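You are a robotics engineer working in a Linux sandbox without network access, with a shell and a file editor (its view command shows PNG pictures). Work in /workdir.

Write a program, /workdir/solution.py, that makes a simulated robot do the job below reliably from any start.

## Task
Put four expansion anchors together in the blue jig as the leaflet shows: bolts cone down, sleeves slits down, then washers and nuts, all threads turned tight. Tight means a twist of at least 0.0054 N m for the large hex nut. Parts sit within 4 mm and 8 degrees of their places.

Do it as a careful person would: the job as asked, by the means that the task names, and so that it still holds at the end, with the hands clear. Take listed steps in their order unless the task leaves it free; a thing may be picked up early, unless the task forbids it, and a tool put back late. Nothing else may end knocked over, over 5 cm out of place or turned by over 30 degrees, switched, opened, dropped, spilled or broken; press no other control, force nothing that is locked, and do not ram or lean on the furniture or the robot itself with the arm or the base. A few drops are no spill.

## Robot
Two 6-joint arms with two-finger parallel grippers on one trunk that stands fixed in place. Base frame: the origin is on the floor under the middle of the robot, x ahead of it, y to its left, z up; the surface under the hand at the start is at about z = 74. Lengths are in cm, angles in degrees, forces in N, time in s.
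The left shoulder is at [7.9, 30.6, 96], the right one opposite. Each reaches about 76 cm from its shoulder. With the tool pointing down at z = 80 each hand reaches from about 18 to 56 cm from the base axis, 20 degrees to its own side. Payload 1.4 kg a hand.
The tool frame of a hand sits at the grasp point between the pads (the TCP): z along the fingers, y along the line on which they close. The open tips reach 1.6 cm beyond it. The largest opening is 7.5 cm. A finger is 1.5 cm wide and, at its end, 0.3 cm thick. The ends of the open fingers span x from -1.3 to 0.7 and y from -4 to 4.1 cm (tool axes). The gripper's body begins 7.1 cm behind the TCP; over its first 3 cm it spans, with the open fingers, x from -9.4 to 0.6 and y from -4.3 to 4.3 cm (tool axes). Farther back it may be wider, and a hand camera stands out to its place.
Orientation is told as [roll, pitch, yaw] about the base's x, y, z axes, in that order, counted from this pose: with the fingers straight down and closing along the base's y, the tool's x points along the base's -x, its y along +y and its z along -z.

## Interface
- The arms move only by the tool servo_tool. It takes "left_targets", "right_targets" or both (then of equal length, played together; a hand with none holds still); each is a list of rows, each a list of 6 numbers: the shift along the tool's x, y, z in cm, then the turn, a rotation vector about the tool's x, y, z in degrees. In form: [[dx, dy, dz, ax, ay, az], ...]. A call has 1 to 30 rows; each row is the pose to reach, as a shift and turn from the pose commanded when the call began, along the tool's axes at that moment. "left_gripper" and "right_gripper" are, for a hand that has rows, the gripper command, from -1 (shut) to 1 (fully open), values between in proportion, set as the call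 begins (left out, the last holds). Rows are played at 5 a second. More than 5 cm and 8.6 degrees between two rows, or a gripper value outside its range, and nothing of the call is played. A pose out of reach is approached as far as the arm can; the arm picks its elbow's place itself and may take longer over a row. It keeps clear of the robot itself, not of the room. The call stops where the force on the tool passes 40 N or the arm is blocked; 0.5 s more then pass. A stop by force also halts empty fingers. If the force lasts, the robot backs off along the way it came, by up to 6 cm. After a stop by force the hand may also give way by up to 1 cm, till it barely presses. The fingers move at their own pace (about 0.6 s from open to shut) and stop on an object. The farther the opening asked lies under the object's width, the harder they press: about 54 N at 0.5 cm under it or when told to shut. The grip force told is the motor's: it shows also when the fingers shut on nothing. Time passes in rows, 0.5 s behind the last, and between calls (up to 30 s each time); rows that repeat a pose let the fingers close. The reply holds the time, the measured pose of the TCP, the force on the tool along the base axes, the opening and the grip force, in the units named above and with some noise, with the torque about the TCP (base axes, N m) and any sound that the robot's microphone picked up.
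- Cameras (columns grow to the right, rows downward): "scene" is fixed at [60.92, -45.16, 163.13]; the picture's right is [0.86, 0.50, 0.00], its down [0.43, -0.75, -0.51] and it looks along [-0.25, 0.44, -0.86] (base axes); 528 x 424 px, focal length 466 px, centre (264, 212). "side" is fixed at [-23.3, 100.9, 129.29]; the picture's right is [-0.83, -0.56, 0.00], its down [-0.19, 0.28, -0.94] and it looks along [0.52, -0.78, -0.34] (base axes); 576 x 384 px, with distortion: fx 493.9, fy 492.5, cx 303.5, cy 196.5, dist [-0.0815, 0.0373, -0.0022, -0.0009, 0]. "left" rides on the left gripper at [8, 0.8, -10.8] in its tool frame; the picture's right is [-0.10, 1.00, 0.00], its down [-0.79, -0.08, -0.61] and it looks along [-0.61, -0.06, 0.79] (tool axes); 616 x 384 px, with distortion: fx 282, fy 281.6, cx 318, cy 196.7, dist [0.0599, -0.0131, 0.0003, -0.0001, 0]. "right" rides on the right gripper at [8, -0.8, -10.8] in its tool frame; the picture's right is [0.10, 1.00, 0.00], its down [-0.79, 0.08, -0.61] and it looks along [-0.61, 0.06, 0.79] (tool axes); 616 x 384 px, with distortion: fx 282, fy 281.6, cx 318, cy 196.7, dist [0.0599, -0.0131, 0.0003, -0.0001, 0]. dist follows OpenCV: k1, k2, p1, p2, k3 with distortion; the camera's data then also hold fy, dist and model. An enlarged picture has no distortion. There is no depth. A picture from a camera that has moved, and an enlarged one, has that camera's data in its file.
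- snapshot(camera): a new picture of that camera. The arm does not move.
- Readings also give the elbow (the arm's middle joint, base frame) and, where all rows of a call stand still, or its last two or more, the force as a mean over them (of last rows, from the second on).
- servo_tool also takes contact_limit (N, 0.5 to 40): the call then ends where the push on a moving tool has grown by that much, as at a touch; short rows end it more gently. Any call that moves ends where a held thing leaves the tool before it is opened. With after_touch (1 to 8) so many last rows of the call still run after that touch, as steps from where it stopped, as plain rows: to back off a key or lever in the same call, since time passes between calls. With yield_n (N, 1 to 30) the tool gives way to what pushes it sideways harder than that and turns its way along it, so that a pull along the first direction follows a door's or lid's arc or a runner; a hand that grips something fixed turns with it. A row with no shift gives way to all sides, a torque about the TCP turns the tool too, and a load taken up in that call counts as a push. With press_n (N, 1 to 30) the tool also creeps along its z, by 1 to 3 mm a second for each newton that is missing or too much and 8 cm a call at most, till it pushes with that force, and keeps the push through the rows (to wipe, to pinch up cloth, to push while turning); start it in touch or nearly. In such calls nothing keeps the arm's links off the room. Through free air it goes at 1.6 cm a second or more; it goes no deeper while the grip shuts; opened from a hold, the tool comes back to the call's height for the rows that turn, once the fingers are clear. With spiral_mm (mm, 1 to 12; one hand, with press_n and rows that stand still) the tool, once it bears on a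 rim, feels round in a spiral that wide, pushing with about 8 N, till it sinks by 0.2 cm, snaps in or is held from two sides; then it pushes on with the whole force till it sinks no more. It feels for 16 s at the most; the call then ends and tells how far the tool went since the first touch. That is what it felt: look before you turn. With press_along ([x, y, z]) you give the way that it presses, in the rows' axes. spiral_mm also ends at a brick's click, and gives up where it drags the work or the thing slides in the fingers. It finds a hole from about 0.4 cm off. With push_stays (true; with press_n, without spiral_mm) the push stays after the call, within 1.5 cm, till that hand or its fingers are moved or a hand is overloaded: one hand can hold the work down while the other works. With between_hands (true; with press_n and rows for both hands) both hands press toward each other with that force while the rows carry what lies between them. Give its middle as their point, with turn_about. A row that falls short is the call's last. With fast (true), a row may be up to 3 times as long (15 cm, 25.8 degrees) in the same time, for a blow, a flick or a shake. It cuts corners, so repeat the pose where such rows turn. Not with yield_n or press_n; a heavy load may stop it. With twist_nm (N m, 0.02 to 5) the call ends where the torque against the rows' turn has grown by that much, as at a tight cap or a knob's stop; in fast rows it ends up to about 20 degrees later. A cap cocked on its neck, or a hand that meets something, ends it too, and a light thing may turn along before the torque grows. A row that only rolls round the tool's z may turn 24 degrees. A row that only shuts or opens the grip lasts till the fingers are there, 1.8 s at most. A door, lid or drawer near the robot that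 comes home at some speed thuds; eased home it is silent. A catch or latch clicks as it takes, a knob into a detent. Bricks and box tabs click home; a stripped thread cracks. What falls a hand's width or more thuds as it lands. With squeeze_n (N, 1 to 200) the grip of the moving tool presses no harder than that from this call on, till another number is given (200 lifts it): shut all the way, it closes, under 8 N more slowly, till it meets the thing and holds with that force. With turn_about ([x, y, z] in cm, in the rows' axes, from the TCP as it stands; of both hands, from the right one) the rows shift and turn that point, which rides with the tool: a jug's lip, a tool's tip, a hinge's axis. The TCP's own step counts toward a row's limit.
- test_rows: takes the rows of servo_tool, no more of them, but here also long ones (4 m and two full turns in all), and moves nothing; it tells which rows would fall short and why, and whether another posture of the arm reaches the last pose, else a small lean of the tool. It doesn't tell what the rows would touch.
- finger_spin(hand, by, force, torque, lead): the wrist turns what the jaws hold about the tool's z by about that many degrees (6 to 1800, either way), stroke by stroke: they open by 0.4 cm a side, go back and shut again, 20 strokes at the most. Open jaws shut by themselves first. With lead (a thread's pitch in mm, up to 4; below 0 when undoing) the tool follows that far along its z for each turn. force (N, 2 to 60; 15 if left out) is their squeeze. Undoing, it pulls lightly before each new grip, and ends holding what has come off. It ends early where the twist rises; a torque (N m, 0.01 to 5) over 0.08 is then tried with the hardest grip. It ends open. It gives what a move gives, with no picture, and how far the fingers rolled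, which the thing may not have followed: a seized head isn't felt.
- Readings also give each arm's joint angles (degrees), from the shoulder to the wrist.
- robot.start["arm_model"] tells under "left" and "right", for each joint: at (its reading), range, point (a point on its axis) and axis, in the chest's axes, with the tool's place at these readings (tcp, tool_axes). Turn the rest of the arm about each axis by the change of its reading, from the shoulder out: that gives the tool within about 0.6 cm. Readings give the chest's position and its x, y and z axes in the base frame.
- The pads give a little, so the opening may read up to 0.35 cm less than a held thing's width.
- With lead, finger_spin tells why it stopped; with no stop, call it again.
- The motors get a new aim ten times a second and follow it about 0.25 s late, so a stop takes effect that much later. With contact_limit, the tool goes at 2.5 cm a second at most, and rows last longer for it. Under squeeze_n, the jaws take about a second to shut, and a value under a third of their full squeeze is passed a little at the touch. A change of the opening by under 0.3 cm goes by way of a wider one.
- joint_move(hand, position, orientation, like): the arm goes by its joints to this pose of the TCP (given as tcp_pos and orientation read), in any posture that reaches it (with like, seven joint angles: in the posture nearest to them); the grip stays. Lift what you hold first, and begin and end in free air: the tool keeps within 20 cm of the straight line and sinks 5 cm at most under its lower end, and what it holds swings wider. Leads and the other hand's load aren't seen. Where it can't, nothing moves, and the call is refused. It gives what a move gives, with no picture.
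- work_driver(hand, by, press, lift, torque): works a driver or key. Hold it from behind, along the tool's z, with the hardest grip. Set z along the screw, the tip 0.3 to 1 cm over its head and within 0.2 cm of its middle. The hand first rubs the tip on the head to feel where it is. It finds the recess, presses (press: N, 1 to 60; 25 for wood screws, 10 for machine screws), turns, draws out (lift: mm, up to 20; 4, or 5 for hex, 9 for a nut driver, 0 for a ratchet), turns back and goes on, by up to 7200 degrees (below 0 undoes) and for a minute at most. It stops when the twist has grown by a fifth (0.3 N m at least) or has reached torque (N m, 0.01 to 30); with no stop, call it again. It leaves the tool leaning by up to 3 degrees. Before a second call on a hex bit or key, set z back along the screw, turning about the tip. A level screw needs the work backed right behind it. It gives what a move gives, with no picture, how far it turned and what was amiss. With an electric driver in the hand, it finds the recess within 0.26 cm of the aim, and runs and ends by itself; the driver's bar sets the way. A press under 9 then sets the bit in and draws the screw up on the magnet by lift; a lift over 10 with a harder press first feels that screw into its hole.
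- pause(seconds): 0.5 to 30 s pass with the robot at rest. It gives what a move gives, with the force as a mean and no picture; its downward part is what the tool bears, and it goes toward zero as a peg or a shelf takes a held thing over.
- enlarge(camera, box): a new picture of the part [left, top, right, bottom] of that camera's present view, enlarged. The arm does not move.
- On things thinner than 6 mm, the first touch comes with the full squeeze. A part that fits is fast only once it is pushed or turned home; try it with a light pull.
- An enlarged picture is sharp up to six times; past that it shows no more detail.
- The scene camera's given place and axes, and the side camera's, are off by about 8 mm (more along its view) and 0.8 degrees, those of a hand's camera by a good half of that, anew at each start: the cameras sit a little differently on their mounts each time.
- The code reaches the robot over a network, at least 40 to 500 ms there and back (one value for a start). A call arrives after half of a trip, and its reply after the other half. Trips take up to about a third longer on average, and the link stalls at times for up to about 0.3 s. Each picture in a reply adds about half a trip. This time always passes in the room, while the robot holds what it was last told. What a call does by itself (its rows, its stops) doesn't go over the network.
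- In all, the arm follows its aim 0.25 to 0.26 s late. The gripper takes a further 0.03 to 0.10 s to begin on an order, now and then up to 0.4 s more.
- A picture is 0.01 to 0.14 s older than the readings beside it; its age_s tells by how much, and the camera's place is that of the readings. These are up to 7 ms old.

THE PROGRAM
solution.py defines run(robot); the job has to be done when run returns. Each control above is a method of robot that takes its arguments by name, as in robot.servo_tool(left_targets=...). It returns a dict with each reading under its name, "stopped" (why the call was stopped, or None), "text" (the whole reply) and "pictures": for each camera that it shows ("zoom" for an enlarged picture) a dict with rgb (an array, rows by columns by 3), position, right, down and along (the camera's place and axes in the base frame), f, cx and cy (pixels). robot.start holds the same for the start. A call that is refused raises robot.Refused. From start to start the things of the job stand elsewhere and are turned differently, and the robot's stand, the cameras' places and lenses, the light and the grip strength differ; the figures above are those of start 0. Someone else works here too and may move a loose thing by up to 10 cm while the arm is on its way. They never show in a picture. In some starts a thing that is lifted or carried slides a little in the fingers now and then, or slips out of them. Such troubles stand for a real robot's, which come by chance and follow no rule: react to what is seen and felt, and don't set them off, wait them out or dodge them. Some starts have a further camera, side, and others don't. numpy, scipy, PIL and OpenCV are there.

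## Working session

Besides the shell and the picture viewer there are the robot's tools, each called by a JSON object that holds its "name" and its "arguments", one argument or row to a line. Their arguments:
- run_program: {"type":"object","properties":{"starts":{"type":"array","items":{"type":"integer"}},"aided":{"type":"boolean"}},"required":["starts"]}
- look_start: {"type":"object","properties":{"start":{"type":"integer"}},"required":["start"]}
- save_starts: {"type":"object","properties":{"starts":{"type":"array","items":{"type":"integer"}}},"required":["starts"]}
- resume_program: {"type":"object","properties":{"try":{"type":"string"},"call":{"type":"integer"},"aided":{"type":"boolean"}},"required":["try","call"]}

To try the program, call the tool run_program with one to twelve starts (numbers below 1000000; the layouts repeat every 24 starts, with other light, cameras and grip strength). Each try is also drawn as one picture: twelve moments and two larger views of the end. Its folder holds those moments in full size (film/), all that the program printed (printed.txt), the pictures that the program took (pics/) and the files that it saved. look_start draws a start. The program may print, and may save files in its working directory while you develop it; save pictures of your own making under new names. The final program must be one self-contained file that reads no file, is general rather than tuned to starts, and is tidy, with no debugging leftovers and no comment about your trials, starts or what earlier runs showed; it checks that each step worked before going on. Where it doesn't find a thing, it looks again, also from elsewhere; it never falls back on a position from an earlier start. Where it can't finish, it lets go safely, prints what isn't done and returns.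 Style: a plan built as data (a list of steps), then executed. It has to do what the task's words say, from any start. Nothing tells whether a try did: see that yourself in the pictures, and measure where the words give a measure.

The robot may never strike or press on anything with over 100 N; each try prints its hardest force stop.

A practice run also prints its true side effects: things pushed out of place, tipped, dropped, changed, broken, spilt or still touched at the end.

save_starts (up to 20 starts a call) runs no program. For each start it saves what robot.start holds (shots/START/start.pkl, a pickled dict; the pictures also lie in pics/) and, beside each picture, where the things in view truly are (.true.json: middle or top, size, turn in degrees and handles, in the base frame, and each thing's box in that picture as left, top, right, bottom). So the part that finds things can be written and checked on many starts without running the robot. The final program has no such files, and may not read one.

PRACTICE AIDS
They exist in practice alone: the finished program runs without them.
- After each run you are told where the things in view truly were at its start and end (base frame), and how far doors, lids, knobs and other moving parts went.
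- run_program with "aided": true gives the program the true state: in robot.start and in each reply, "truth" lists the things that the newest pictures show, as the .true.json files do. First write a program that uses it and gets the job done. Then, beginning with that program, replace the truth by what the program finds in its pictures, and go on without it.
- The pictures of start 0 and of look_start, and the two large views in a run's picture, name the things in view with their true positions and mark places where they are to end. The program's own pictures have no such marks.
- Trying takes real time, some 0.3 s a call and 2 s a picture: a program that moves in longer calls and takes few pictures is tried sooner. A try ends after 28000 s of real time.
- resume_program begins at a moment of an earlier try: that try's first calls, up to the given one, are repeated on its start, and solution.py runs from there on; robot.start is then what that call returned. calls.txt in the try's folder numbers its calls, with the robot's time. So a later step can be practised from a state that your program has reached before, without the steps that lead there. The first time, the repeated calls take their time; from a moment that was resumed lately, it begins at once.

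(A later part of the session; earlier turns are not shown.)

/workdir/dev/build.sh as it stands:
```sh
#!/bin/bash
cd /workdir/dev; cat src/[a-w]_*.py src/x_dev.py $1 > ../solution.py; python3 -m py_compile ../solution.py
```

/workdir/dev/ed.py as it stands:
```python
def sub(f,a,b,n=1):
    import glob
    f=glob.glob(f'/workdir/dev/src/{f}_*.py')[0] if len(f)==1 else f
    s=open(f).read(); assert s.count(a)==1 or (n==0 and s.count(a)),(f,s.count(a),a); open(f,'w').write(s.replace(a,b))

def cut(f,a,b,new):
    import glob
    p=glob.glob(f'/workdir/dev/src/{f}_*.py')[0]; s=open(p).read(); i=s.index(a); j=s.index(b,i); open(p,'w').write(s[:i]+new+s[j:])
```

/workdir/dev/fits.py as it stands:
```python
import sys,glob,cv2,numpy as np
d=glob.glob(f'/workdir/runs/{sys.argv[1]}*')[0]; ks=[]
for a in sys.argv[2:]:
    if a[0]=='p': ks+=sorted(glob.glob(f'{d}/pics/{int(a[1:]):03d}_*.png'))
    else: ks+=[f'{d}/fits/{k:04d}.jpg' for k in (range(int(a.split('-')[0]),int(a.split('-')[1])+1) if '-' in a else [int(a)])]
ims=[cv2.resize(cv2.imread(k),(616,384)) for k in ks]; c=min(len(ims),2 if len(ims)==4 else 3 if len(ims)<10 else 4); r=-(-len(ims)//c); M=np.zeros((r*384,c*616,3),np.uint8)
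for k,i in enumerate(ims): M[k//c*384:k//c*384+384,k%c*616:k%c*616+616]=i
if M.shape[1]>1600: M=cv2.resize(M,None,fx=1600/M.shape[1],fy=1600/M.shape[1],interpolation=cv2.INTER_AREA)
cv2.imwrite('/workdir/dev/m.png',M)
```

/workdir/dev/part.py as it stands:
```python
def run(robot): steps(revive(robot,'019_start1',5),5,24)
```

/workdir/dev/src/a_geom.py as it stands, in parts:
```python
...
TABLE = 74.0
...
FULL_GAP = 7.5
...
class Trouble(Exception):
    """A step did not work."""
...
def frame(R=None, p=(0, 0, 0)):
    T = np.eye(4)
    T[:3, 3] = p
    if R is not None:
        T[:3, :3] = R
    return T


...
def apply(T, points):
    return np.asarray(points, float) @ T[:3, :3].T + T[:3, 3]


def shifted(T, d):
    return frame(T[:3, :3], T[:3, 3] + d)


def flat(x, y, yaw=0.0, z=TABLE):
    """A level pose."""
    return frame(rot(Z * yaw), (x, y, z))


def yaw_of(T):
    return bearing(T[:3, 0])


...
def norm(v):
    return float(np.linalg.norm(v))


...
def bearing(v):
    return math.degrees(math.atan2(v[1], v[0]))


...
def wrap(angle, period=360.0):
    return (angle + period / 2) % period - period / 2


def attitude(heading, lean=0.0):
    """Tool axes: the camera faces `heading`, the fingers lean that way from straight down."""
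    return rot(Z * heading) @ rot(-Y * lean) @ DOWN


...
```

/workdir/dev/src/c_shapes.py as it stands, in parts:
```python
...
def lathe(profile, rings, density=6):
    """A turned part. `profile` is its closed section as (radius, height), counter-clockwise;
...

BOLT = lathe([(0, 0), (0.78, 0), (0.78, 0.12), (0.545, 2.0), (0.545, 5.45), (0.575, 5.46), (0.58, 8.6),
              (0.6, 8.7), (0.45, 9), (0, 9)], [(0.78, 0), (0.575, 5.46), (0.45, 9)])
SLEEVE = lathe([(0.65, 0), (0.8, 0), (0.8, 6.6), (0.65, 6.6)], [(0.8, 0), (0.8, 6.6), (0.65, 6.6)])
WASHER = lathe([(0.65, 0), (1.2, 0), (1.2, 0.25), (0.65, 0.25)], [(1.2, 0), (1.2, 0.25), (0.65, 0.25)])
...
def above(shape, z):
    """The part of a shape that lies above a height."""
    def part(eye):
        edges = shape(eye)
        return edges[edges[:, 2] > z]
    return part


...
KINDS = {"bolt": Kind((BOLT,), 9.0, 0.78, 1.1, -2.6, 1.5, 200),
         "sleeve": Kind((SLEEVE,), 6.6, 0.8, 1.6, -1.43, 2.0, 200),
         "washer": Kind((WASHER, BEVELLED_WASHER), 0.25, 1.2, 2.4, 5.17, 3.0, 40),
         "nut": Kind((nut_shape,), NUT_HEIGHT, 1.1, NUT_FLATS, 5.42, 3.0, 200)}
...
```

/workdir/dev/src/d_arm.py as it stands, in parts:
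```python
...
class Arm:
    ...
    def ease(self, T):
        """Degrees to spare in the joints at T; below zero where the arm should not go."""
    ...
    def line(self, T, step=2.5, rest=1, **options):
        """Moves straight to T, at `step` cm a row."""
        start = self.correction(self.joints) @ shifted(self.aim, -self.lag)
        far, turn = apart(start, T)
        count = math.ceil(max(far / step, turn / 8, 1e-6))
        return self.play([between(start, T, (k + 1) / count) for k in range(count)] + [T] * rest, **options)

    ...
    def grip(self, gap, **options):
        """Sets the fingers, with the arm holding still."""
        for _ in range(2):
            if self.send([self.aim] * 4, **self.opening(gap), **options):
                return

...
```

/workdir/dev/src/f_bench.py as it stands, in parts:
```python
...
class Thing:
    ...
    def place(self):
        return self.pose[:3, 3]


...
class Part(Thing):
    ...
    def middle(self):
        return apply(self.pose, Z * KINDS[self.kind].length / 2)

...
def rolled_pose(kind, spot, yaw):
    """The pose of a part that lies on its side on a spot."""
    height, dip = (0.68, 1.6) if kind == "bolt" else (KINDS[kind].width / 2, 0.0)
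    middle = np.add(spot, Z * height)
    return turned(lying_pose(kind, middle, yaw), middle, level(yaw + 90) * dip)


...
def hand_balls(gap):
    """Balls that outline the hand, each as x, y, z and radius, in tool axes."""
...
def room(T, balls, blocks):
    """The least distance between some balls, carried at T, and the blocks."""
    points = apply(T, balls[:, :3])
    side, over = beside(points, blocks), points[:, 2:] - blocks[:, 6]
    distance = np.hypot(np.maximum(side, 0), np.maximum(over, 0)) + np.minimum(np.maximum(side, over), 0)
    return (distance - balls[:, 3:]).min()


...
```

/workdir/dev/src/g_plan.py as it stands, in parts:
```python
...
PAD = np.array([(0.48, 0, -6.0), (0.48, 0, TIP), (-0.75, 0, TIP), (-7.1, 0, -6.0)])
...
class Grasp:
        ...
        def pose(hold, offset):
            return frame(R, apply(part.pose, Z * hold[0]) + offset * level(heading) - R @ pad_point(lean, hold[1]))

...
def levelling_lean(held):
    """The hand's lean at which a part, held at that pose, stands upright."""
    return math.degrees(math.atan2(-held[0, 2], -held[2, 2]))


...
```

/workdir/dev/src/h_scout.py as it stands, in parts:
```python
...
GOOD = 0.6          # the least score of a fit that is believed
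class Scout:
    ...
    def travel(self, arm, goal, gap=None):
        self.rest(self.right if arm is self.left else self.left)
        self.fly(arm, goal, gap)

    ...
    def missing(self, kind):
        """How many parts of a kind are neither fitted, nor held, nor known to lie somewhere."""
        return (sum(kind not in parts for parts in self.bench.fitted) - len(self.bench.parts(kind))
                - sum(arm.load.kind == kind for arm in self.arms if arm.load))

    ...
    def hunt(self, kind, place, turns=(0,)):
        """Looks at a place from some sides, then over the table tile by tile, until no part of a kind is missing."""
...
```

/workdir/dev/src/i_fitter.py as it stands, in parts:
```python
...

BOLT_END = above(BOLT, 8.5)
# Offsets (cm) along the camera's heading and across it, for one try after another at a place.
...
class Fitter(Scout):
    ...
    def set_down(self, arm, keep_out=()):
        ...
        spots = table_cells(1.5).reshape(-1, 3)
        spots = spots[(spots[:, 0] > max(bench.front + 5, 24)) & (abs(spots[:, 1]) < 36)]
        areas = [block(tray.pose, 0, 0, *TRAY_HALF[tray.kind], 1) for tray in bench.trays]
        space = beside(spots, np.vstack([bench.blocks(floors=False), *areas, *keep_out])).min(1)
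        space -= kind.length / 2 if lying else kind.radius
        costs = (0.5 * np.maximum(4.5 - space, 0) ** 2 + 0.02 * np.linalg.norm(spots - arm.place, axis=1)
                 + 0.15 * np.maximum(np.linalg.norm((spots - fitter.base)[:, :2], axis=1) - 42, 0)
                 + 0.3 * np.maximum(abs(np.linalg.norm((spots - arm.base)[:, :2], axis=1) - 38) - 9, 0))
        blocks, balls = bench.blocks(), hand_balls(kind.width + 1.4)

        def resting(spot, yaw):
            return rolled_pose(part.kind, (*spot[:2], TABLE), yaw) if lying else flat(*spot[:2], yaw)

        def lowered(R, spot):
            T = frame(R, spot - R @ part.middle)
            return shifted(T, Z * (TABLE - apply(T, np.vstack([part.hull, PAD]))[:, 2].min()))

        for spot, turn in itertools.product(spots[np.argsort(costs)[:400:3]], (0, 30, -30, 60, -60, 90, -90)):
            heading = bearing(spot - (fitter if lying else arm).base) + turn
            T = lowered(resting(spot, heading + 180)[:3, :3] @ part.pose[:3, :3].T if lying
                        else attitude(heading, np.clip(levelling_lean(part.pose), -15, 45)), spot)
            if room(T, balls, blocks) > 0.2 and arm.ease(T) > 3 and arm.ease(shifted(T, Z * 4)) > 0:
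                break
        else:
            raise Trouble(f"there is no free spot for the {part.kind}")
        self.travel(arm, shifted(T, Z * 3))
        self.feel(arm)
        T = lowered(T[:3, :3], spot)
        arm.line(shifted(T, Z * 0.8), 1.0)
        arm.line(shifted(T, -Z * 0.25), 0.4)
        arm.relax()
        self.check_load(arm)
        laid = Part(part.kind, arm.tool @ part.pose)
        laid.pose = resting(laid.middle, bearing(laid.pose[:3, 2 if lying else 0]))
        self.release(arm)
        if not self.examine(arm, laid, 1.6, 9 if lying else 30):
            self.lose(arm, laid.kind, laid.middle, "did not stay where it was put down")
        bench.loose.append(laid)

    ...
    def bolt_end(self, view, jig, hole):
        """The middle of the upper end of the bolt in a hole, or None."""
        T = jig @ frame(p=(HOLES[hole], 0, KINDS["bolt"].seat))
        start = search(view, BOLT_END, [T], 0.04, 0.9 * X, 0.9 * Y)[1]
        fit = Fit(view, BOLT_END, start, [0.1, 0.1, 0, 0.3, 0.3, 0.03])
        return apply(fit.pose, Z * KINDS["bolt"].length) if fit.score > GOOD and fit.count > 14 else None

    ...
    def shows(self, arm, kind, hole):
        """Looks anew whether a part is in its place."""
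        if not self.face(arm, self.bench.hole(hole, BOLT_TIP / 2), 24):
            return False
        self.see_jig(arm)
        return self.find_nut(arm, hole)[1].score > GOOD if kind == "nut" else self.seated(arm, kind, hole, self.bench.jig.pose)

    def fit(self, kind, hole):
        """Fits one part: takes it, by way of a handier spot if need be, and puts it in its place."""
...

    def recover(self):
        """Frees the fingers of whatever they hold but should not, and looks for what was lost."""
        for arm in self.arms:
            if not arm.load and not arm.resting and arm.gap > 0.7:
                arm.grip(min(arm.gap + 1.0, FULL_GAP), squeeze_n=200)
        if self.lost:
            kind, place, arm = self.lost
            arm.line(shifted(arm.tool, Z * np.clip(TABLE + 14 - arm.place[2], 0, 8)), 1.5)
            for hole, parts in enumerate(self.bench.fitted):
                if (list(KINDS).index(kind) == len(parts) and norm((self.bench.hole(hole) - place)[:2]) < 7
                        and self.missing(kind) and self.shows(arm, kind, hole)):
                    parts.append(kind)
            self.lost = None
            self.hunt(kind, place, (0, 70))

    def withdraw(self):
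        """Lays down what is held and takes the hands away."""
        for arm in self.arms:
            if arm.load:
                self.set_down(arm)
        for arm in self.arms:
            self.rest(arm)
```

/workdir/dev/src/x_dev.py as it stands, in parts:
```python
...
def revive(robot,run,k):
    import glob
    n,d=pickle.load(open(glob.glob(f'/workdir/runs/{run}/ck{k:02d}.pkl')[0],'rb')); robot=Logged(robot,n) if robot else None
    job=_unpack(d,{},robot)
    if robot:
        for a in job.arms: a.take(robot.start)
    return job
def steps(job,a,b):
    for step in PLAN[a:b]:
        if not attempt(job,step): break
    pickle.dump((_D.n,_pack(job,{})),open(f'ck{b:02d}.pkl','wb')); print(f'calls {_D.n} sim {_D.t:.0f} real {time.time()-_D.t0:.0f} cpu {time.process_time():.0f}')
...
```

```bash
cd /workdir; cat dev/ed.py; cat dev/res.sh; cat > /tmp/e1.py <<'EOF'
exec(open('/workdir/dev/ed.py').read())
sub('c','''BOLT = lathe([(0, 0), (0.78, 0), (0.78, 0.12), (0.545, 2.0), (0.545, 5.45), (0.575, 5.46), (0.58, 8.6),
              (0.6, 8.7), (0.45, 9), (0, 9)], [(0.78, 0), (0.575, 5.46), (0.45, 9)])
''','''BOLT_PROFILE = [(0, 0), (0.78, 0), (0.78, 0.12), (0.545, 2.0), (0.545, 5.45), (0.575, 5.46), (0.58, 8.6),
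                (0.6, 8.7), (0.45, 9), (0, 9)]
BOLT = lathe(BOLT_PROFILE, [(0.78, 0), (0.575, 5.46), (0.45, 9)])
''')
sub('i','BOLT_END = above(BOLT, 8.5)','BOLT_END = above(lathe(BOLT_PROFILE, [(0.6, 8.7), (0.45, 9)]), 8.5)')
sub('i','if fit.score > GOOD and fit.count > 14 else None','if fit.score > 0.52 and fit.count > 24 else None')
cut('i','        def resting(spot, yaw):','        self.travel(arm, shifted(T, Z * 3))','''        lean = wrap(levelling_lean(part.pose) + 90, 180) if lying else np.clip(levelling_lean(part.pose), -15, 45)

        def lowered(R, spot):
            T = frame(R, spot - R @ part.middle)
            return shifted(T, Z * (TABLE - apply(T, np.vstack([part.hull, PAD]))[:, 2].min()))

        def handy(T):
            again = frame(attitude(bearing(-(T @ part.pose)[:3, 2]), 40), T[:3, 3])
            return not lying or (room(again, balls, blocks) > 0.2 and fitter.ease(again) > 8
                                 and fitter.ease(shifted(again, Z * 6)) > 3)

        spots, turns = spots[np.argsort(costs)[:400:5]], sorted(range(-120, 121, 15), key=abs)
        for fussy, spot, turn in itertools.product((True, False), spots, turns):
            T = lowered(attitude(bearing(spot - arm.base) + turn, lean), spot)
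            if (room(T, balls, blocks) > 0.2 and arm.ease(T) > 3 and arm.ease(shifted(T, Z * 4)) > 0
                    and (not fussy or handy(T))):
                break
        else:
            raise Trouble(f"there is no free spot for the {part.kind}")
''')
sub('i','''        laid.pose = resting(laid.middle, bearing(laid.pose[:3, 2 if lying else 0]))
''','''        x, y = laid.middle[:2]
        laid.pose = (rolled_pose(part.kind, (x, y, TABLE), bearing(laid.pose[:3, 2])) if lying
                     else flat(x, y, yaw_of(laid.pose)))
''')
sub('i','''hand_balls(kind.width + 1.4)

        lean''','''hand_balls(kind.width + 1.4)
        lean''')
EOF
python3 /tmp/e1.py; sed -n '/def set_down/,/def upright/p' dev/src/i_fitter.py; ls runs; grep ===== runs/024_start7/log.txt runs/024_start8/log.txt
```

```text
def sub(f,a,b,n=1):
    import glob
    f=glob.glob(f'/workdir/dev/src/{f}_*.py')[0] if len(f)==1 else f
    s=open(f).read(); assert s.count(a)==1 or (n==0 and s.count(a)),(f,s.count(a),a); open(f,'w').write(s.replace(a,b))

def cut(f,a,b,new):
    import glob
    p=glob.glob(f'/workdir/dev/src/{f}_*.py')[0]; s=open(p).read(); i=s.index(a); j=s.index(b,i); open(p,'w').write(s[:i]+new+s[j:])
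#!/bin/bash
# res.sh RUN K B : resume from checkpoint K of RUN to step B
cd /workdir/dev; echo "def run(robot): steps(revive(robot,'$1',$2),$2,$3)" > part.py; bash build.sh part.py
python3 -c "
import pickle;print('call',pickle.load(open('/workdir/runs/$1/ck%02d.pkl'%$2,'rb'))[0])" 2>/dev/null || python3 - <<P
import pickletools
for op,a,p in pickletools.genops(open('/workdir/runs/$1/ck%02d.pkl'%$2,'rb').read()):
    if op.name.startswith('BININT'): print('call',a); break
P
    def set_down(self, arm, keep_out=()):
        """Puts the held part on a free spot of the table, handy for the arm that fits such parts."""
        bench, part = self.bench, arm.load
        kind, fitter = KINDS[part.kind], self.fitter_of(part.kind)
        lying = part.kind == "bolt" or (part.kind == "sleeve" and not -20 < levelling_lean(part.pose) < 50)
        spots = table_cells(1.5).reshape(-1, 3)
        spots = spots[(spots[:, 0] > max(bench.front + 5, 24)) & (abs(spots[:, 1]) < 36)]
        areas = [block(tray.pose, 0, 0, *TRAY_HALF[tray.kind], 1) for tray in bench.trays]
        space = beside(spots, np.vstack([bench.blocks(floors=False), *areas, *keep_out])).min(1)
        space -= kind.length / 2 if lying else kind.radius
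        costs = (0.5 * np.maximum(4.5 - space, 0) ** 2 + 0.02 * np.linalg.norm(spots - arm.place, axis=1)
                 + 0.15 * np.maximum(np.linalg.norm((spots - fitter.base)[:, :2], axis=1) - 42, 0)
                 + 0.3 * np.maximum(abs(np.linalg.norm((spots - arm.base)[:, :2], axis=1) - 38) - 9, 0))
        blocks, balls = bench.blocks(), hand_balls(kind.width + 1.4)
        lean = wrap(levelling_lean(part.pose) + 90, 180) if lying else np.clip(levelling_lean(part.pose), -15, 45)

        def lowered(R, spot):
            T = frame(R, spot - R @ part.middle)
            return shifted(T, Z * (TABLE - apply(T, np.vstack([part.hull, PAD]))[:, 2].min()))

        def handy(T):
            again = frame(attitude(bearing(-(T @ part.pose)[:3, 2]), 40), T[:3, 3])
            return not lying or (room(again, balls, blocks) > 0.2 and fitter.ease(again) > 8
                                 and fitter.ease(shifted(again, Z * 6)) > 3)

        spots, turns = spots[np.argsort(costs)[:400:5]], sorted(range(-120, 121, 15), key=abs)
        for fussy, spot, turn in itertools.product((True, False), spots, turns):
            T = lowered(attitude(bearing(spot - arm.base) + turn, lean), spot)
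            if (room(T, balls, blocks) > 0.2 and arm.ease(T) > 3 and arm.ease(shifted(T, Z * 4)) > 0
                    and (not fussy or handy(T))):
                break
        else:
            raise Trouble(f"there is no free spot for the {part.kind}")
        self.travel(arm, shifted(T, Z * 3))
        self.feel(arm)
        T = lowered(T[:3, :3], spot)
        arm.line(shifted(T, Z * 0.8), 1.0)
        arm.line(shifted(T, -Z * 0.25), 0.4)
        arm.relax()
        self.check_load(arm)
        laid = Part(part.kind, arm.tool @ part.pose)
        x, y = laid.middle[:2]
        laid.pose = (rolled_pose(part.kind, (x, y, TABLE), bearing(laid.pose[:3, 2])) if lying
                     else flat(x, y, yaw_of(laid.pose)))
        self.release(arm)
        if not self.examine(arm, laid, 1.6, 9 if lying else 30):
            self.lose(arm, laid.kind, laid.middle, "did not stay where it was put down")
        bench.loose.append(laid)

    @staticmethod
    def upright(T, part, at):
003_start8
004_start0
005_start0
006_start0
007_start0
008_start0
009_start0
010_start0
011_start0
012_start0
013_start0
014_start0
015_start1
015_start11
015_start16
015_start17
015_start22
015_start3
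016_start0
017_start0
018_start0
019_start0
019_start1
019_start2
020_start1
020_start2
021_start2
022_start27
022_start28
023_start5
023_start6
024_start7
024_start8
runs/024_start7/log.txt:   0     0s ===== step 0 ('survey',) real 0 cpu 1
runs/024_start7/log.txt:  65   158s ===== step 1 ('fetch_jig',) real 276 cpu 40
runs/024_start7/log.txt:  96   235s ===== step 2 ('fit', 'bolt', 1) real 410 cpu 52
runs/024_start7/log.txt: 197   457s ===== step 3 ('fit', 'sleeve', 1) real 797 cpu 108
runs/024_start7/log.txt: 301   660s ===== step 99 ('withdraw',) real 1179 cpu 177
runs/024_start8/log.txt:   0     0s ===== step 0 ('survey',) real 0 cpu 1
runs/024_start8/log.txt:  54   135s ===== step 1 ('fetch_jig',) real 235 cpu 35
runs/024_start8/log.txt: 113   285s ===== step 2 ('fit', 'bolt', 1) real 492 cpu 61
runs/024_start8/log.txt: 264   651s ===== step 3 ('fit', 'sleeve', 1) real 1102 cpu 157
runs/024_start8/log.txt: 309   730s ===== step 4 ('fit', 'washer', 1) real 1246 cpu 167
runs/024_start8/log.txt: 386   873s ===== step 5 ('fit', 'nut', 1) real 1513 cpu 189
runs/024_start8/log.txt: 461  1029s ===== step 99 ('withdraw',) real 1816 cpu 220
```

```bash
cd /workdir; tail -40 runs/024_start7/log.txt | cut -c1-220; ls runs/024_start7 | head -30
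cat > dev/part.py <<'EOF'
PLAN=[("fit","sleeve",1),("fit","sleeve",0)]
def run(robot):
    job=revive(robot,'024_start7',99)
    steps(job,0,1)
EOF
bash dev/build.sh part.py
```

```text
 294   651s  . line<descend 4 to [ 43.43 -13.37  80.68] off [0.09 0.11 0.27] 0.2deg F [ 0.3  0.3 -0.3] g3.22  
 295   652s  . line<descend 3 to [ 43.43 -13.37  79.58] off [-0.    0.03  0.13] 0.1deg F [ 0.2 -0.3  0.6] g3.22  
 296   652s  fit#112 best_fit<examine 0.83 n104 at [ 40.4  -14.63  75.12] yaw 94 tilt 82.2 s0.44
 296   652s  slits_at_origin -> True
 297   654s  . line<descend 2 to [ 43.47 -13.33  78.96] off [-0.02  0.02  0.01] 0.1deg F [ 0.2 -0.5  0.2] g3.22  
 298   656s  . line<descend 4 to [ 43.47 -13.33  76.98] off [-0.06  0.02 -0.03] 0.1deg F [-0.9  0.4 -0.2] g3.22  
 299   657s  . line<descend 2 to [ 43.47 -13.33  76.53] off [-0.03 -0.02 -0.02] 0.2deg F [ 0.1 -0.5  0.1] g3.22  
 300   658s  grip 0.0 -> 1.49 at [ 43.44 -13.38  76.51] lag [ 0.01 -0.1  -0.21]
 301   660s  . line<pick 4 to [ 43.47 -13.33  79.53] off [-0.23 -0.3  -0.6 ] 0.5deg F [ 0.4 -0.1  0.3] g1.49  
 301   660s set_down right
 301   660s PRINT fit sleeve 1: there is no free spot for the sleeve
 301   660s set_down right
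 301   660s PRINT fit sleeve 1: there is no free spot for the sleeve
 301   660s set_down right
 301   660s PRINT fit sleeve 1: there is no free spot for the sleeve
 301   660s set_down right
 301   660s PRINT fit sleeve 1: there is no free spot for the sleeve
 301   660s set_down right
 301   660s PRINT fit sleeve 1: there is no free spot for the sleeve
 301   660s set_down right
 301   660s PRINT fit sleeve 1: there is no free spot for the sleeve
 301   660s ===== step 99 ('withdraw',) real 1179 cpu 177
 301   660s set_down right
 301   660s PRINT withdraw: there is no free spot for the sleeve
 301   660s set_down right
 301   660s PRINT withdraw: there is no free spot for the sleeve
 301   660s set_down right
 301   660s PRINT withdraw: there is no free spot for the sleeve
 301   660s set_down right
 301   660s PRINT withdraw: there is no free spot for the sleeve
 301   660s set_down right
 301   660s PRINT withdraw: there is no free spot for the sleeve
 301   660s set_down right
 301   660s PRINT withdraw: there is no free spot for the sleeve
 301   660s set_down right
 301   660s PRINT withdraw: there is no free spot for the sleeve
 301   660s set_down right
 301   660s PRINT withdraw: there is no free spot for the sleeve
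 301   660s PRINT Not done: fit sleeve 1, fit washer 1, fit nut 1
 301   660s PRINT calls 301 sim 660 real 1190 cpu 188
calls.txt
ck00.pkl
ck01.pkl
ck02.pkl
ck03.pkl
ck99.pkl
film
film.png
fits
log.txt
pics
printed.txt
solution.py
```

{"name": "resume_program", "arguments": {
  "try": "024_start7",
  "call": 301,
  "aided": true
}}

```text
start 7: the program ran to its end; ended at 1272 s after 338 calls; force stops 0; side effects: m12 sleeve is still touched; picture: runs/025_start7/film.png
truly, at the start (base frame, cm): blue anchor jig middle [35.3, 28.1, 75.7], turned 173.0 degrees; large cone bolt middle [39.0, 46.1, 76.0], turned 0.0 degrees; long slit sleeve middle [52.9, -5.4, 77.7], turned -92.0 degrees; large washer middle [46.9, -5.2, 75.4], turned -92.0 degrees; large cone bolt middle [43.5, 46.1, 76.0], turned -180.0 degrees; long slit sleeve middle [52.8, -10.0, 77.7], turned -72.0 degrees; large washer middle [46.8, -9.8, 75.4], turned -92.0 degrees; large cone bolt middle [47.8, 46.1, 76.0], turned 0.0 degrees; long slit sleeve middle [52.7, -14.6, 77.7], turned -52.0 degrees; large washer middle [46.7, -14.4, 75.4], turned -92.0 degrees; large cone bolt middle [52.2, 46.2, 76.0], turned 0.0 degrees; long slit sleeve middle [52.5, -19.2, 77.7], turned -32.0 degrees; large washer middle [46.5, -19.0, 75.4], turned -92.0 degrees; large hex nut middle [32.9, -19.6, 74.5], turned 113.0 degrees; large hex nut middle [31.3, -12.9, 74.5], turned -66.0 degrees; large hex nut middle [52.1, 15.9, 74.5], turned -102.0 degrees
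truly, at the end (base frame, cm): blue anchor jig middle [25.5, -2.4, 75.7], turned 91.0 degrees; large cone bolt middle [38.5, 46.7, 76.5], turned 15.0 degrees; long slit sleeve middle [52.9, -5.4, 77.7], turned -92.0 degrees; large washer middle [46.9, -5.2, 75.4], turned -92.0 degrees; large cone bolt middle [21.6, -5.5, 5.1], turned -92.0 degrees; long slit sleeve middle [52.8, -10.0, 77.7], turned -72.0 degrees; large washer middle [46.8, -9.8, 75.4], turned -92.0 degrees; large cone bolt middle [25.6, -5.7, 79.3], turned -105.0 degrees; long slit sleeve middle [25.6, -5.7, 79.2], turned 129.0 degrees; large washer middle [46.6, -14.4, 75.4], turned -92.0 degrees; large cone bolt middle [52.1, 46.2, 76.0], turned 0.0 degrees; long slit sleeve middle [28.9, -4.1, 89.6], turned 104.0 degrees; large washer middle [46.5, -19.0, 75.4], turned -92.0 degrees; large hex nut middle [52.1, 15.9, 74.5], turned -102.0 degrees; large hex nut middle [32.6, -1.1, 74.5], turned -55.0 degrees; blue sleeve tray middle [46.7, -12.1, 74.9], turned -92.0 degrees
fit sleeve 1: the right hand cannot bring the sleeve upright to its place
fit sleeve 1: the right hand cannot bring the sleeve upright to its place
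fit sleeve 1: the right hand cannot bring the sleeve upright to its place
fit sleeve 1: the right hand cannot bring the sleeve upright to its place
fit sleeve 1: the right hand cannot bring the sleeve upright to its place
fit sleeve 1: the right hand cannot bring the sleeve upright to its place
fit sleeve 1: the right hand cannot bring the sleeve upright to its place
fit sleeve 1: the right hand cannot bring the sleeve upright to its place
calls 639 sim 1269 real 2174 cpu 66
```

```bash
cd /workdir; grep -v '^ *[0-9]* *[0-9]*s *\. ' runs/025_start7/log.txt | cut -c1-200 | head -120
```

```text
 301     0s ===== step 0 ('fit', 'sleeve', 1) real 801 cpu 2
 301     0s set_down right
 301     0s  fly right [ 42.41 -32.15  78.81]h-93l32 None
 303   661s  fit#1 held_fit<feel 0.33 n61 at [ 42.91 -28.66  77.84] yaw -7 tilt 89.0 s0.14
 304   661s  fit#2 held_fit<feel 0.30 n79 at [ 42.96 -28.77  76.46] yaw -16 tilt 75.6 s0.23
 305   661s  fit#3 held_fit<feel 0.35 n78 at [ 42.94 -28.71  76.48] yaw -16 tilt 76.0 s0.22
 305   661s  felt False shift [0. 0. 0.] turn [0. 0. 0.] at [ 3.44  0.28 -1.  ]
 308   667s  release right
 309   669s   grip 3.0 -> 2.96 at [ 42.47 -32.12  75.77] lag [0. 0. 0.]
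 311   670s  fit#4 best_fit<examine 0.90 n105 at [ 42.53 -28.44  74.65] yaw -2 tilt 90.4 s0.47
 311   670s  slits_at_origin -> True
 311   670s pick sleeve@[ 42.4  -31.73  74.63] 1
 311   670s  choose -> grasp(right [ 42.32 -33.78  75.66]h88l40 gap 3.2 cost 0.7)
 311   670s  fly right [ 42.32 -33.78  81.02]h88l40 3.20
 314   681s  fit#5 best_fit<examine 0.82 n113 at [ 42.61 -28.24  74.65] yaw -2 tilt 90.1 s0.54
 314   681s  slits_at_origin -> True
 314   681s  choose -> grasp(right [ 42.38 -33.59  75.68]h88l40 gap 3.2 cost 0.4)
 317   686s  fit#6 best_fit<examine 0.89 n103 at [ 42.52 -28.12  74.62] yaw -2 tilt 90.0 s0.55
 317   686s  slits_at_origin -> True
 321   692s  grip 0.0 -> 1.45 at [ 42.27 -33.44  75.58] lag [ 0.03  0.19 -0.18]
 322   693s put right 1
 322   693s  fly right [28.56 -4.8  91.16]h-60l-50 None
 324   700s  fit#7 refit<see 0.93 n121 at [25.13 -2.68 77.35] yaw 91 tilt 0.1 s0.39
 325   700s  fit#8 held_fit<feel 0.88 n65 at [28.22 -4.01 85.76] yaw 150 tilt 0.7 s0.48
 325   700s  felt True shift [0.01 0.02 0.01] turn [-0.16 -0.15 -0.21] at [-3.46  0.02  4.21]
 326   700s  fit#9 bolt_end<aim 0.92 n60 at [25.16 -6.07 74.8 ] yaw 91 tilt 0.0 s0.37
 326   700s  aim -> ([25.68 -6.95 89.15]h-60l-50, [25.13 -2.68 77.4 ]h-89l-0)
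 330   708s  lower -> 1.01
 332   712s  lower -> 2.29
 334   719s  lower -> 2.31
 336   725s  lower -> 2.29
 338   732s  lower -> 2.31
 338   732s  slide_on -> False
 339   736s  fly right [28.58 -5.21 91.14]h-60l-50 None
 341   738s  fit#10 refit<see 0.87 n130 at [25.15 -2.69 77.31] yaw 91 tilt 0.1 s0.38
 342   738s  fit#11 held_fit<feel 0.36 n75 at [28.27 -4.34 85.89] yaw 150 tilt 3.4 s0.14
 343   738s  fit#12 held_fit<feel 0.72 n82 at [28.94 -5.69 86.25] yaw 151 tilt 18.9 s0.49
 344   738s  fit#13 held_fit<feel 0.83 n82 at [28.94 -5.68 86.21] yaw 151 tilt 19.0 s0.52
 344   738s  felt True shift [-0.67 -0.02 -1.36] turn [  0.19 -18.66   0.33] at [-4.13 -0.01  2.85]
 345   738s  fit#14 bolt_end<aim 0.95 n60 at [25.23 -6.16 74.8 ] yaw 91 tilt 0.0 s0.42
 345   738s PRINT fit sleeve 1: the right hand cannot bring the sleeve upright to its place
 345   738s set_down right
 345   738s  fly right [ 33.42 -30.47  79.  ]h-1l21 None
 347   746s  fit#15 held_fit<feel 0.84 n83 at [ 38.22 -30.48  77.65] yaw -93 tilt 89.3 s0.44
 347   746s  felt True shift [ 0.01 -0.01 -0.02] turn [ 0.04 -0.01  0.06] at [-4.12 -0.02  2.83]
 350   751s  release right
 351   753s   grip 3.0 -> 2.96 at [ 33.4  -30.4   75.87] lag [0. 0. 0.]
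 353   754s  fit#16 best_fit<examine 0.80 n123 at [ 38.41 -30.39  74.67] yaw -92 tilt 89.4 s0.50
 353   754s  slits_at_origin -> True
 353   754s pick sleeve@[ 35.11 -30.34  74.71] 1
 353   754s  choose -> grasp(right [ 33.05 -30.3   75.65]h-1l40 gap 3.2 cost 0.5)
 353   754s  fly right [ 33.05 -30.3   81.11]h-1l40 3.20
 355   758s  fit#17 best_fit<examine 0.85 n111 at [ 38.19 -30.37  74.65] yaw -93 tilt 88.9 s0.57
 355   758s  slits_at_origin -> True
 355   758s  choose -> grasp(right [ 32.82 -30.29  75.67]h-1l40 gap 3.2 cost 0.3)
 358   763s  fit#18 best_fit<examine 0.91 n101 at [ 38.12 -30.36  74.52] yaw -93 tilt 88.8 s0.53
 358   763s  slits_at_origin -> True
 362   769s  grip 0.0 -> 1.46 at [ 32.6  -30.31  75.5 ] lag [ 0.08 -0.01 -0.13]
 363   771s put right 1
 363   771s  fly right [28.52 -5.09 91.33]h-60l-49 None
 365   776s  fit#19 refit<see 0.93 n133 at [25.15 -2.68 77.33] yaw 91 tilt 0.0 s0.42
 366   776s  fit#20 held_fit<feel 0.90 n62 at [28.03 -4.49 85.78] yaw 150 tilt 0.5 s0.45
 366   776s  felt True shift [ 0.04 -0.02  0.07] turn [ 0.14 -0.06  0.15] at [-3.56 -0.02  4.36]
 367   776s  fit#21 bolt_end<aim 0.98 n60 at [25.22 -6.14 74.8 ] yaw 91 tilt 0.0 s0.41
 367   776s  aim -> ([25.7  -6.96 89.35]h-60l-49, [25.15 -2.68 77.4 ]h-89l-0)
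 371   784s  lower -> 1.10
 373   788s  lower -> 2.35
 375   794s  lower -> 2.36
 377   801s  lower -> 2.37
 379   808s  lower -> 2.36
 379   808s  slide_on -> False
 380   812s  fly right [28.56 -5.16 91.36]h-60l-49 None
 382   814s  fit#22 refit<see 0.86 n132 at [25.14 -2.67 77.3 ] yaw 91 tilt 0.2 s0.40
 383   814s  fit#23 held_fit<feel 0.37 n73 at [28.31 -4.55 85.91] yaw 150 tilt 5.6 s0.13
 384   814s  fit#24 held_fit<feel 0.84 n80 at [28.89 -5.59 86.14] yaw 151 tilt 18.2 s0.52
 385   814s  fit#25 held_fit<feel 0.84 n81 at [28.9  -5.59 86.14] yaw 151 tilt 18.3 s0.54
 385   814s  felt True shift [-0.78  0.03 -1.21] turn [ -0.09 -17.97  -0.08] at [-4.34  0.01  3.14]
 386   814s  fit#26 bolt_end<aim 0.95 n60 at [25.2  -6.15 74.8 ] yaw 91 tilt 0.0 s0.38
 386   814s  fly right [28.39 -4.49 91.03]h-45l-67 None
 388   820s  fit#27 refit<see 0.83 n89 at [25.28 -2.79 77.22] yaw 91 tilt 0.4 s0.29
 389   820s  fit#28 held_fit<feel 0.93 n81 at [27.56 -3.77 85.76] yaw 165 tilt 0.3 s0.53
 389   820s  felt True shift [ 0.03 -0.   -0.04] turn [-0.01  0.07 -0.07] at [-4.31  0.    3.11]
 390   820s  fit#29 bolt_end<aim 0.00 n0 at [25.35 -6.09 74.8 ] yaw 91 tilt 0.0 s0.15
 392   823s  fit#30 bolt_end<aim 0.00 n0 at [25.35 -6.09 74.8 ] yaw 91 tilt 0.0 s0.15
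 393   824s PRINT fit sleeve 1: the right hand cannot bring the sleeve upright to its place
 393   824s set_down right
 393   824s  fly right [ 33.12 -30.47  79.  ]h-1l23 None
 395   830s  fit#31 held_fit<feel 0.91 n80 at [ 38.18 -30.35  77.87] yaw -92 tilt 89.5 s0.45
 395   830s  felt True shift [ 0.04 -0.01 -0.04] turn [0.02 0.11 0.03] at [-4.27 -0.    3.06]
 398   835s  release right
 399   836s   grip 3.0 -> 2.96 at [ 32.83 -30.48  75.79] lag [0. 0. 0.]
 401   838s  fit#32 best_fit<examine 0.81 n121 at [ 38.02 -30.52  74.68] yaw -92 tilt 89.4 s0.49
 401   838s  slits_at_origin -> True
 401   838s pick sleeve@[ 34.72 -30.46  74.71] 1
 401   838s  choose -> grasp(right [ 32.69 -30.43  75.75]h-1l30 gap 3.2 cost 0.3)
 401   838s  fly right [ 32.69 -30.43  81.21]h-1l30 3.20
 403   842s  fit#33 best_fit<examine 0.82 n119 at [ 37.95 -30.55  74.67] yaw -92 tilt 89.2 s0.53
 403   842s  slits_at_origin -> True
 403   842s  choose -> grasp(right [ 32.62 -30.45  75.76]h-1l30 gap 3.2 cost 0.3)
 406   846s  fit#34 best_fit<examine 0.86 n111 at [ 37.85 -30.48  74.63] yaw -93 tilt 89.0 s0.56
 406   846s  slits_at_origin -> True
 410   852s  grip 0.0 -> 1.45 at [ 32.52 -30.39  75.66] lag [-0.01  0.07 -0.15]
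 411   853s put right 1
 411   853s  fly right [28.67 -5.25 91.16]h-60l-59 None
 413   859s  fit#35 refit<see 0.91 n116 at [25.14 -2.67 77.24] yaw 91 tilt 0.3 s0.34
 414   859s  fit#36 held_fit<feel 0.83 n71 at [28.17 -4.44 85.68] yaw 150 tilt 0.6 s0.48
 414   859s  felt True shift [-0.03 -0.    0.17] turn [ 0.04 -0.05  0.06] at [-4.16 -0.    3.71]
 415   859s  fit#37 bolt_end<aim 1.00 n32 at [25.23 -6.21 74.8 ] yaw 91 tilt 0.0 s0.33
 415   859s  aim -> ([25.76 -7.14 89.27]h-60l-59, [25.14 -2.67 77.4 ]h-89l-0)
 419   867s  lower -> 1.01
 421   870s  lower -> 2.38
 423   877s  lower -> 2.47
 425   884s  lower -> 2.47
 427   890s  lower -> 2.45
 427   890s  slide_on -> False
 428   894s  fly right [28.61 -5.24 91.27]h-60l-59 None
 430   896s  fit#38 refit<see 0.88 n115 at [25.17 -2.74 77.31] yaw 91 tilt 0.1 s0.33
 431   896s  fit#39 held_fit<feel 0.57 n77 at [28.12 -4.13 86.05] yaw 150 tilt 1.4 s0.17
 432   896s  fit#40 held_fit<feel 0.82 n83 at [28.88 -5.5  86.31] yaw 151 tilt 16.0 s0.49
 433   896s  fit#41 held_fit<feel 0.79 n84 at [28.88 -5.52 86.33] yaw 151 tilt 15.9 s0.51
```

```bash
cd /workdir; sed -n '/step 3/,$p' runs/024_start7/log.txt | grep -v '^ *[0-9]* *[0-9]*s *\. ' | cut -c1-200 | head -110
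```

```text
 197   457s ===== step 3 ('fit', 'sleeve', 1) real 797 cpu 108
 197   457s pick sleeve@[ 52.23 -19.75  77.7 ] 1
 197   457s  choose -> grasp(right [ 51.65 -19.9   80.67]h15l20 gap 3.2 cost 0.3)
 197   457s  fly left [28. 39. 98.]h20l-0
 198   464s  fly right [ 51.65 -19.9   86.67]h15l20 3.20
 200   468s  fit#71 best_fit<examine 0.85 n117 at [ 52.06 -19.87  74.27] yaw -2 tilt 0.1 s0.52
 200   468s  choose -> grasp(right [ 51.49 -20.03  80.54]h15l20 gap 3.2 cost 0.0)
 203   473s  fit#72 best_fit<examine 0.93 n123 at [ 52.1  -19.9   74.23] yaw -2 tilt 0.1 s0.51
 207   479s  grip 0.0 -> 1.49 at [ 51.47 -20.06  80.49] lag [-0.06 -0.08 -0.29]
 208   481s fly right [ 42.24 -14.28  86.75]h15l19
 210   486s PRINT DROP sleeve at [ 41.39 -14.42  83.72]
 210   486s DROP sleeve at [ 41.39 -14.42  83.72]
 211   488s grip 2.6 -> 2.61 at [ 42.18 -14.18  86.69] lag [0. 0. 0.]
 213   490s grip 0.0 -> 0.00 at [ 42.19 -14.22  88.49] lag [0. 0. 0.]
 213   490s PRINT fit sleeve 1: the sleeve slipped out of the fingers
 214   492s hunt sleeve [ 42.19 -14.22  88.49] (0, 70)
 214   492s  fly right [ 40.25 -15.07  88.33]h24l-0 0.40
 216   494s  scan 0.24[ 39.5 -15.5  74.4]
 217   494s  fit#73 best_fit<examine 0.33 n101 at [ 40.57 -14.8   74.39] yaw -0 tilt 0.3 s0.16
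 217   494s  scan 0.29[ 40.4  -14.63  75.2 ]
 218   494s  fit#74 best_fit<examine 0.49 n112 at [ 40.5  -14.61  75.21] yaw 108 tilt 89.5 s0.45
 218   494s  fit#75 best_fit<examine 0.67 n113 at [ 40.96 -14.43  74.5 ] yaw 80 tilt 71.8 s0.45
 218   494s  slits_at_origin -> True
 218   494s PRINT FOUND sleeve [ 43.94 -13.46  75.53] tilt 72 yaw 18
 218   494s FOUND sleeve [ 43.94 -13.46  75.53] tilt 72 yaw 18
 218   494s TRUTH [([52.9, -5.4, 77.7], 0, -92.0), ([52.8, -10.0, 77.7], 0, -72.0), ([52.7, -14.6, 77.7], 0, -52.0), ([44.0, -13.0, 75.7], 81, -64.0)]
 218   494s pick sleeve@[ 52.2  -15.28  77.7 ] 1
 218   494s  choose -> grasp(right [ 51.63 -15.43  80.67]h15l20 gap 3.2 cost 0.3)
 218   494s  fly right [ 51.63 -15.43  86.67]h15l20 3.20
 220   502s  fit#76 best_fit<examine 0.84 n117 at [ 52.3  -15.44  74.28] yaw -2 tilt 0.1 s0.52
 220   502s  choose -> grasp(right [ 51.72 -15.59  80.55]h15l20 gap 3.2 cost 0.0)
 223   507s  fit#77 best_fit<examine 0.93 n123 at [ 52.27 -15.4   74.22] yaw -2 tilt 0.1 s0.49
 227   513s  grip 0.0 -> 1.48 at [ 51.74 -15.61  80.41] lag [-0.03 -0.12 -0.28]
 228   515s fly right [25.54 -6.11 92.  ]h137l20 None
 230   521s fit#78 refit<see 0.94 n174 at [24.96 -2.06 77.37] yaw 91 tilt 0.6 s0.46
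 231   521s fit#79 held_fit<feel 0.94 n90 at [25.25 -5.92 85.76] yaw 120 tilt 0.7 s0.50
 231   521s felt True shift [ 0.05  0.   -0.02] turn [-0.07  0.35  0.03] at [1.59 0.   6.02]
 232   521s fit#80 bolt_end<aim 0.83 n24 at [24.93 -5.49 74.8 ] yaw 91 tilt 0.0 s0.29
 232   521s aim -> ([25.36 -5.91 89.99]h137l20, [24.96 -2.06 77.4 ]h-89l-0)
 233   524s PRINT DROP sleeve at [25.17 -5.56 88.26]
 233   524s DROP sleeve at [25.17 -5.56 88.26]
 234   526s grip 2.6 -> 2.58 at [25.57 -5.99 91.06] lag [0. 0. 0.]
 236   529s grip 0.0 -> 0.01 at [25.54 -6.05 92.96] lag [0. 0. 0.]
 236   529s PRINT fit sleeve 1: the sleeve slipped out of the fingers
 237   530s fly right [24.43 -6.14 92.15]h52l-0 0.40
 240   535s fit#81 refit<see 0.89 n233 at [25.13 -2.29 77.32] yaw 91 tilt 0.5 s0.55
 241   535s fit#82 bolt_end<seated 0.20 n30 at [24.61 -6.44 74.8 ] yaw 91 tilt 0.0 s0.13
 241   535s seated -> False
 241   535s shows -> False
 241   535s hunt sleeve [25.54 -6.05 92.96] (0, 70)
 241   535s  fly right [24.21 -7.68 88.33]h51l-0 0.40
 243   538s  scan 0.32[34.5  -6.25 74.  ]
 244   538s  fit#83 best_fit<examine 0.23 n120 at [34.46 -6.33 74.01] yaw -0 tilt 0.0 s0.15
 244   538s  scan 0.24[32.95 -2.75 74.8 ]
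 245   538s  fit#84 best_fit<examine 0.35 n118 at [33.21 -2.85 74.8 ] yaw 92 tilt 90.1 s0.25
 245   538s  fit#85 best_fit<examine 0.44 n112 at [32.2  -2.86 74.73] yaw 48 tilt 65.4 s0.31
 245   538s  fly right [26.63 -7.86 88.33]h121l-0 0.40
 247   546s  scan 0.26[27.75 -3.5  74.  ] 0.22[26.75 -5.5  77.4 ]
 248   546s  fit#86 best_fit<examine 0.18 n111 at [27.82 -2.53 74.  ] yaw 0 tilt 0.1 s0.13
 249   546s  fit#87 best_fit<examine 0.34 n86 at [26.76 -5.46 77.39] yaw -0 tilt 0.1 s0.14
 249   546s  scan 0.22[22.25 -3.07 78.2 ]
 250   546s  fit#88 best_fit<examine 0.38 n80 at [21.89 -2.62 78.18] yaw 105 tilt 89.8 s0.23
 250   546s  fit#89 best_fit<examine 0.45 n110 at [21.95 -2.25 79.21] yaw 104 tilt 99.3 s0.24
 250   546s  fly right [27.74 -0.7  88.33]h53l-0 0.40
 252   555s  scan 0.31[34.75 -7.   74.  ] 0.22[49.25 -8.5  74.4 ]
 253   555s  fit#90 best_fit<examine 0.22 n107 at [34.67 -7.1  74.  ] yaw -0 tilt 0.0 s0.20
 254   555s  fit#91 best_fit<examine 0.32 n133 at [49.61 -8.5  74.4 ] yaw -0 tilt 0.1 s0.18
 254   555s  scan 0.26[37.5 -8.3 75.2] 0.21[ 58.57 -11.    74.8 ]
 255   555s  fit#92 best_fit<examine 0.41 n112 at [37.5  -9.08 75.16] yaw 178 tilt 89.9 s0.26
 255   555s  fit#93 best_fit<examine 0.48 n153 at [37.69 -8.25 74.65] yaw 155 tilt 75.1 s0.38
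 256   555s  fit#94 best_fit<examine 0.54 n136 at [ 58.25 -10.95  74.77] yaw -175 tilt 89.7 s0.30
 256   555s  fit#95 best_fit<examine 0.16 n128 at [ 57.3  -11.56  74.96] yaw 174 tilt 84.8 s0.24
 256   555s  fly right [ 26.95 -24.53  88.33]h15l-0 0.40
 258   564s  scan 0.36[ 43.75 -34.5   74.  ] 0.31[36.25  3.   74.  ]
 259   564s  fit#96 best_fit<examine 0.14 n132 at [ 43.61 -34.42  73.99] yaw -0 tilt 0.0 s0.15
 260   564s  fit#97 best_fit<examine 0.18 n141 at [36.26  3.92 73.99] yaw -0 tilt 0.1 s0.11
 260   564s  scan 0.27[33.97  6.13 74.8 ] 0.22[28.89  4.35 74.8 ]
 261   564s  fit#98 best_fit<examine 0.38 n104 at [34.04  5.54 74.81] yaw 124 tilt 90.0 s0.32
 261   564s  fit#99 best_fit<examine 0.41 n112 at [33.22  6.73 74.86] yaw 109 tilt 80.8 s0.30
 262   564s  fit#100 best_fit<examine 0.23 n108 at [29.61  3.07 74.81] yaw 126 tilt 90.1 s0.28
 262   564s  fit#101 best_fit<examine 0.31 n122 at [29.37  2.89 74.81] yaw 90 tilt 74.1 s0.29
 262   564s  fly right [41.8  -1.54 87.9 ]h38l8 0.40
 264   574s  scan
 264   574s  scan
 264   574s  fly right [ 42.91 -24.32  88.33]h9l-0 0.40
 266   580s  scan
 266   580s  scan
 266   580s  fly right [53.27 -2.86 86.23]h30l24 0.40
 268   586s  scan
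 268   586s  scan
 268   586s  fly right [ 54.05 -24.66  87.2 ]h6l16 0.40
 270   591s  scan
 270   591s  scan
 270   591s  fly right [ 28. -39.  98.]h-20l-0
 271   598s  fly left [26.92 26.36 88.33]h-10l-0 0.40
 273   601s  scan
 273   601s  scan
 273   601s  fly left [42.9  26.22 88.33]h-6l-0 0.40
 275   606s  scan
 275   606s  scan
 275   606s  fly left [54.03 26.44 87.2 ]h-4l16 0.40
 277   610s  scan
 277   610s  scan
 277   610s  fly left [27.44 49.57 88.33]h42l-0 0.40
 279   617s  scan
 279   617s  scan
 279   617s  fly left [43.14 50.   88.33]h28l-0 0.40
 281   622s  scan 0.28[52.5 66.  74. ]
 282   622s  fit#102 best_fit<examine 0.27 n131 at [52.58 65.84 74.02] yaw -0 tilt 0.1 s0.15
 282   622s  scan 0.22[47.5 56.7 74.8] 0.21[57.68 71.75 74.8 ]
```

```bash
cd /workdir; python3 dev/fits.py 024_start7 80 81 82 86 87 88; echo
```

```text
(no output)
```

View /workdir/dev/m.png

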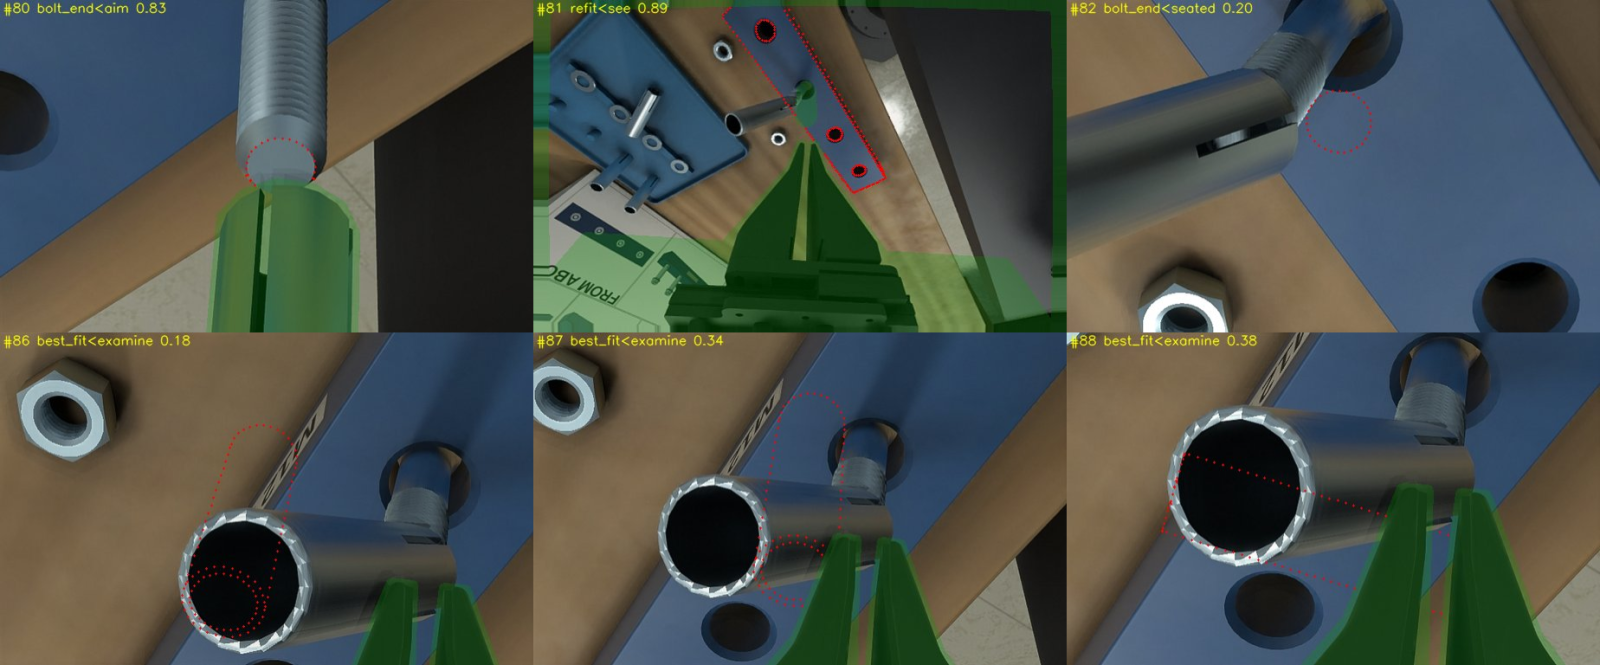

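```bash
cd /workdir; cat > /tmp/e2.py <<'EOF'
exec(open('/workdir/dev/ed.py').read())
cut('i','    def recover(self):','    def withdraw','''    def count_in(self, arm, kind, place):
        """Looks whether a part that was lost near the jig has come to sit on an anchor."""
        for hole, parts in enumerate(self.bench.fitted):
            if (list(KINDS).index(kind) == len(parts) and norm((self.bench.hole(hole) - place)[:2]) < 7
                    and self.missing(kind) and self.shows(arm, kind, hole)):
                parts.append(kind)

    def recover(self):
        """Frees the fingers of whatever they hold but should not, and looks for what was lost."""
        for arm in self.arms:
            if not arm.load and not arm.resting and arm.gap > 0.7:
                arm.grip(min(arm.gap + 1.0, FULL_GAP), squeeze_n=200)
        if self.lost:
            (kind, place, arm), self.lost = self.lost, None
            arm.line(shifted(arm.tool, Z * np.clip(TABLE + 14 - arm.place[2], 0, 8)), 1.5)
            self.count_in(arm, kind, place)
            self.hunt(kind, place, (0, 70))
            self.count_in(arm, kind, place)

''')
EOF
python3 /tmp/e2.py; echo "" > dev/full.py; bash dev/build.sh full.py; nproc; free -g
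```

```text
2
               total        used        free      shared  buff/cache   available
Mem:               3           0           3           0           0           3
Swap:              0           0           0
```

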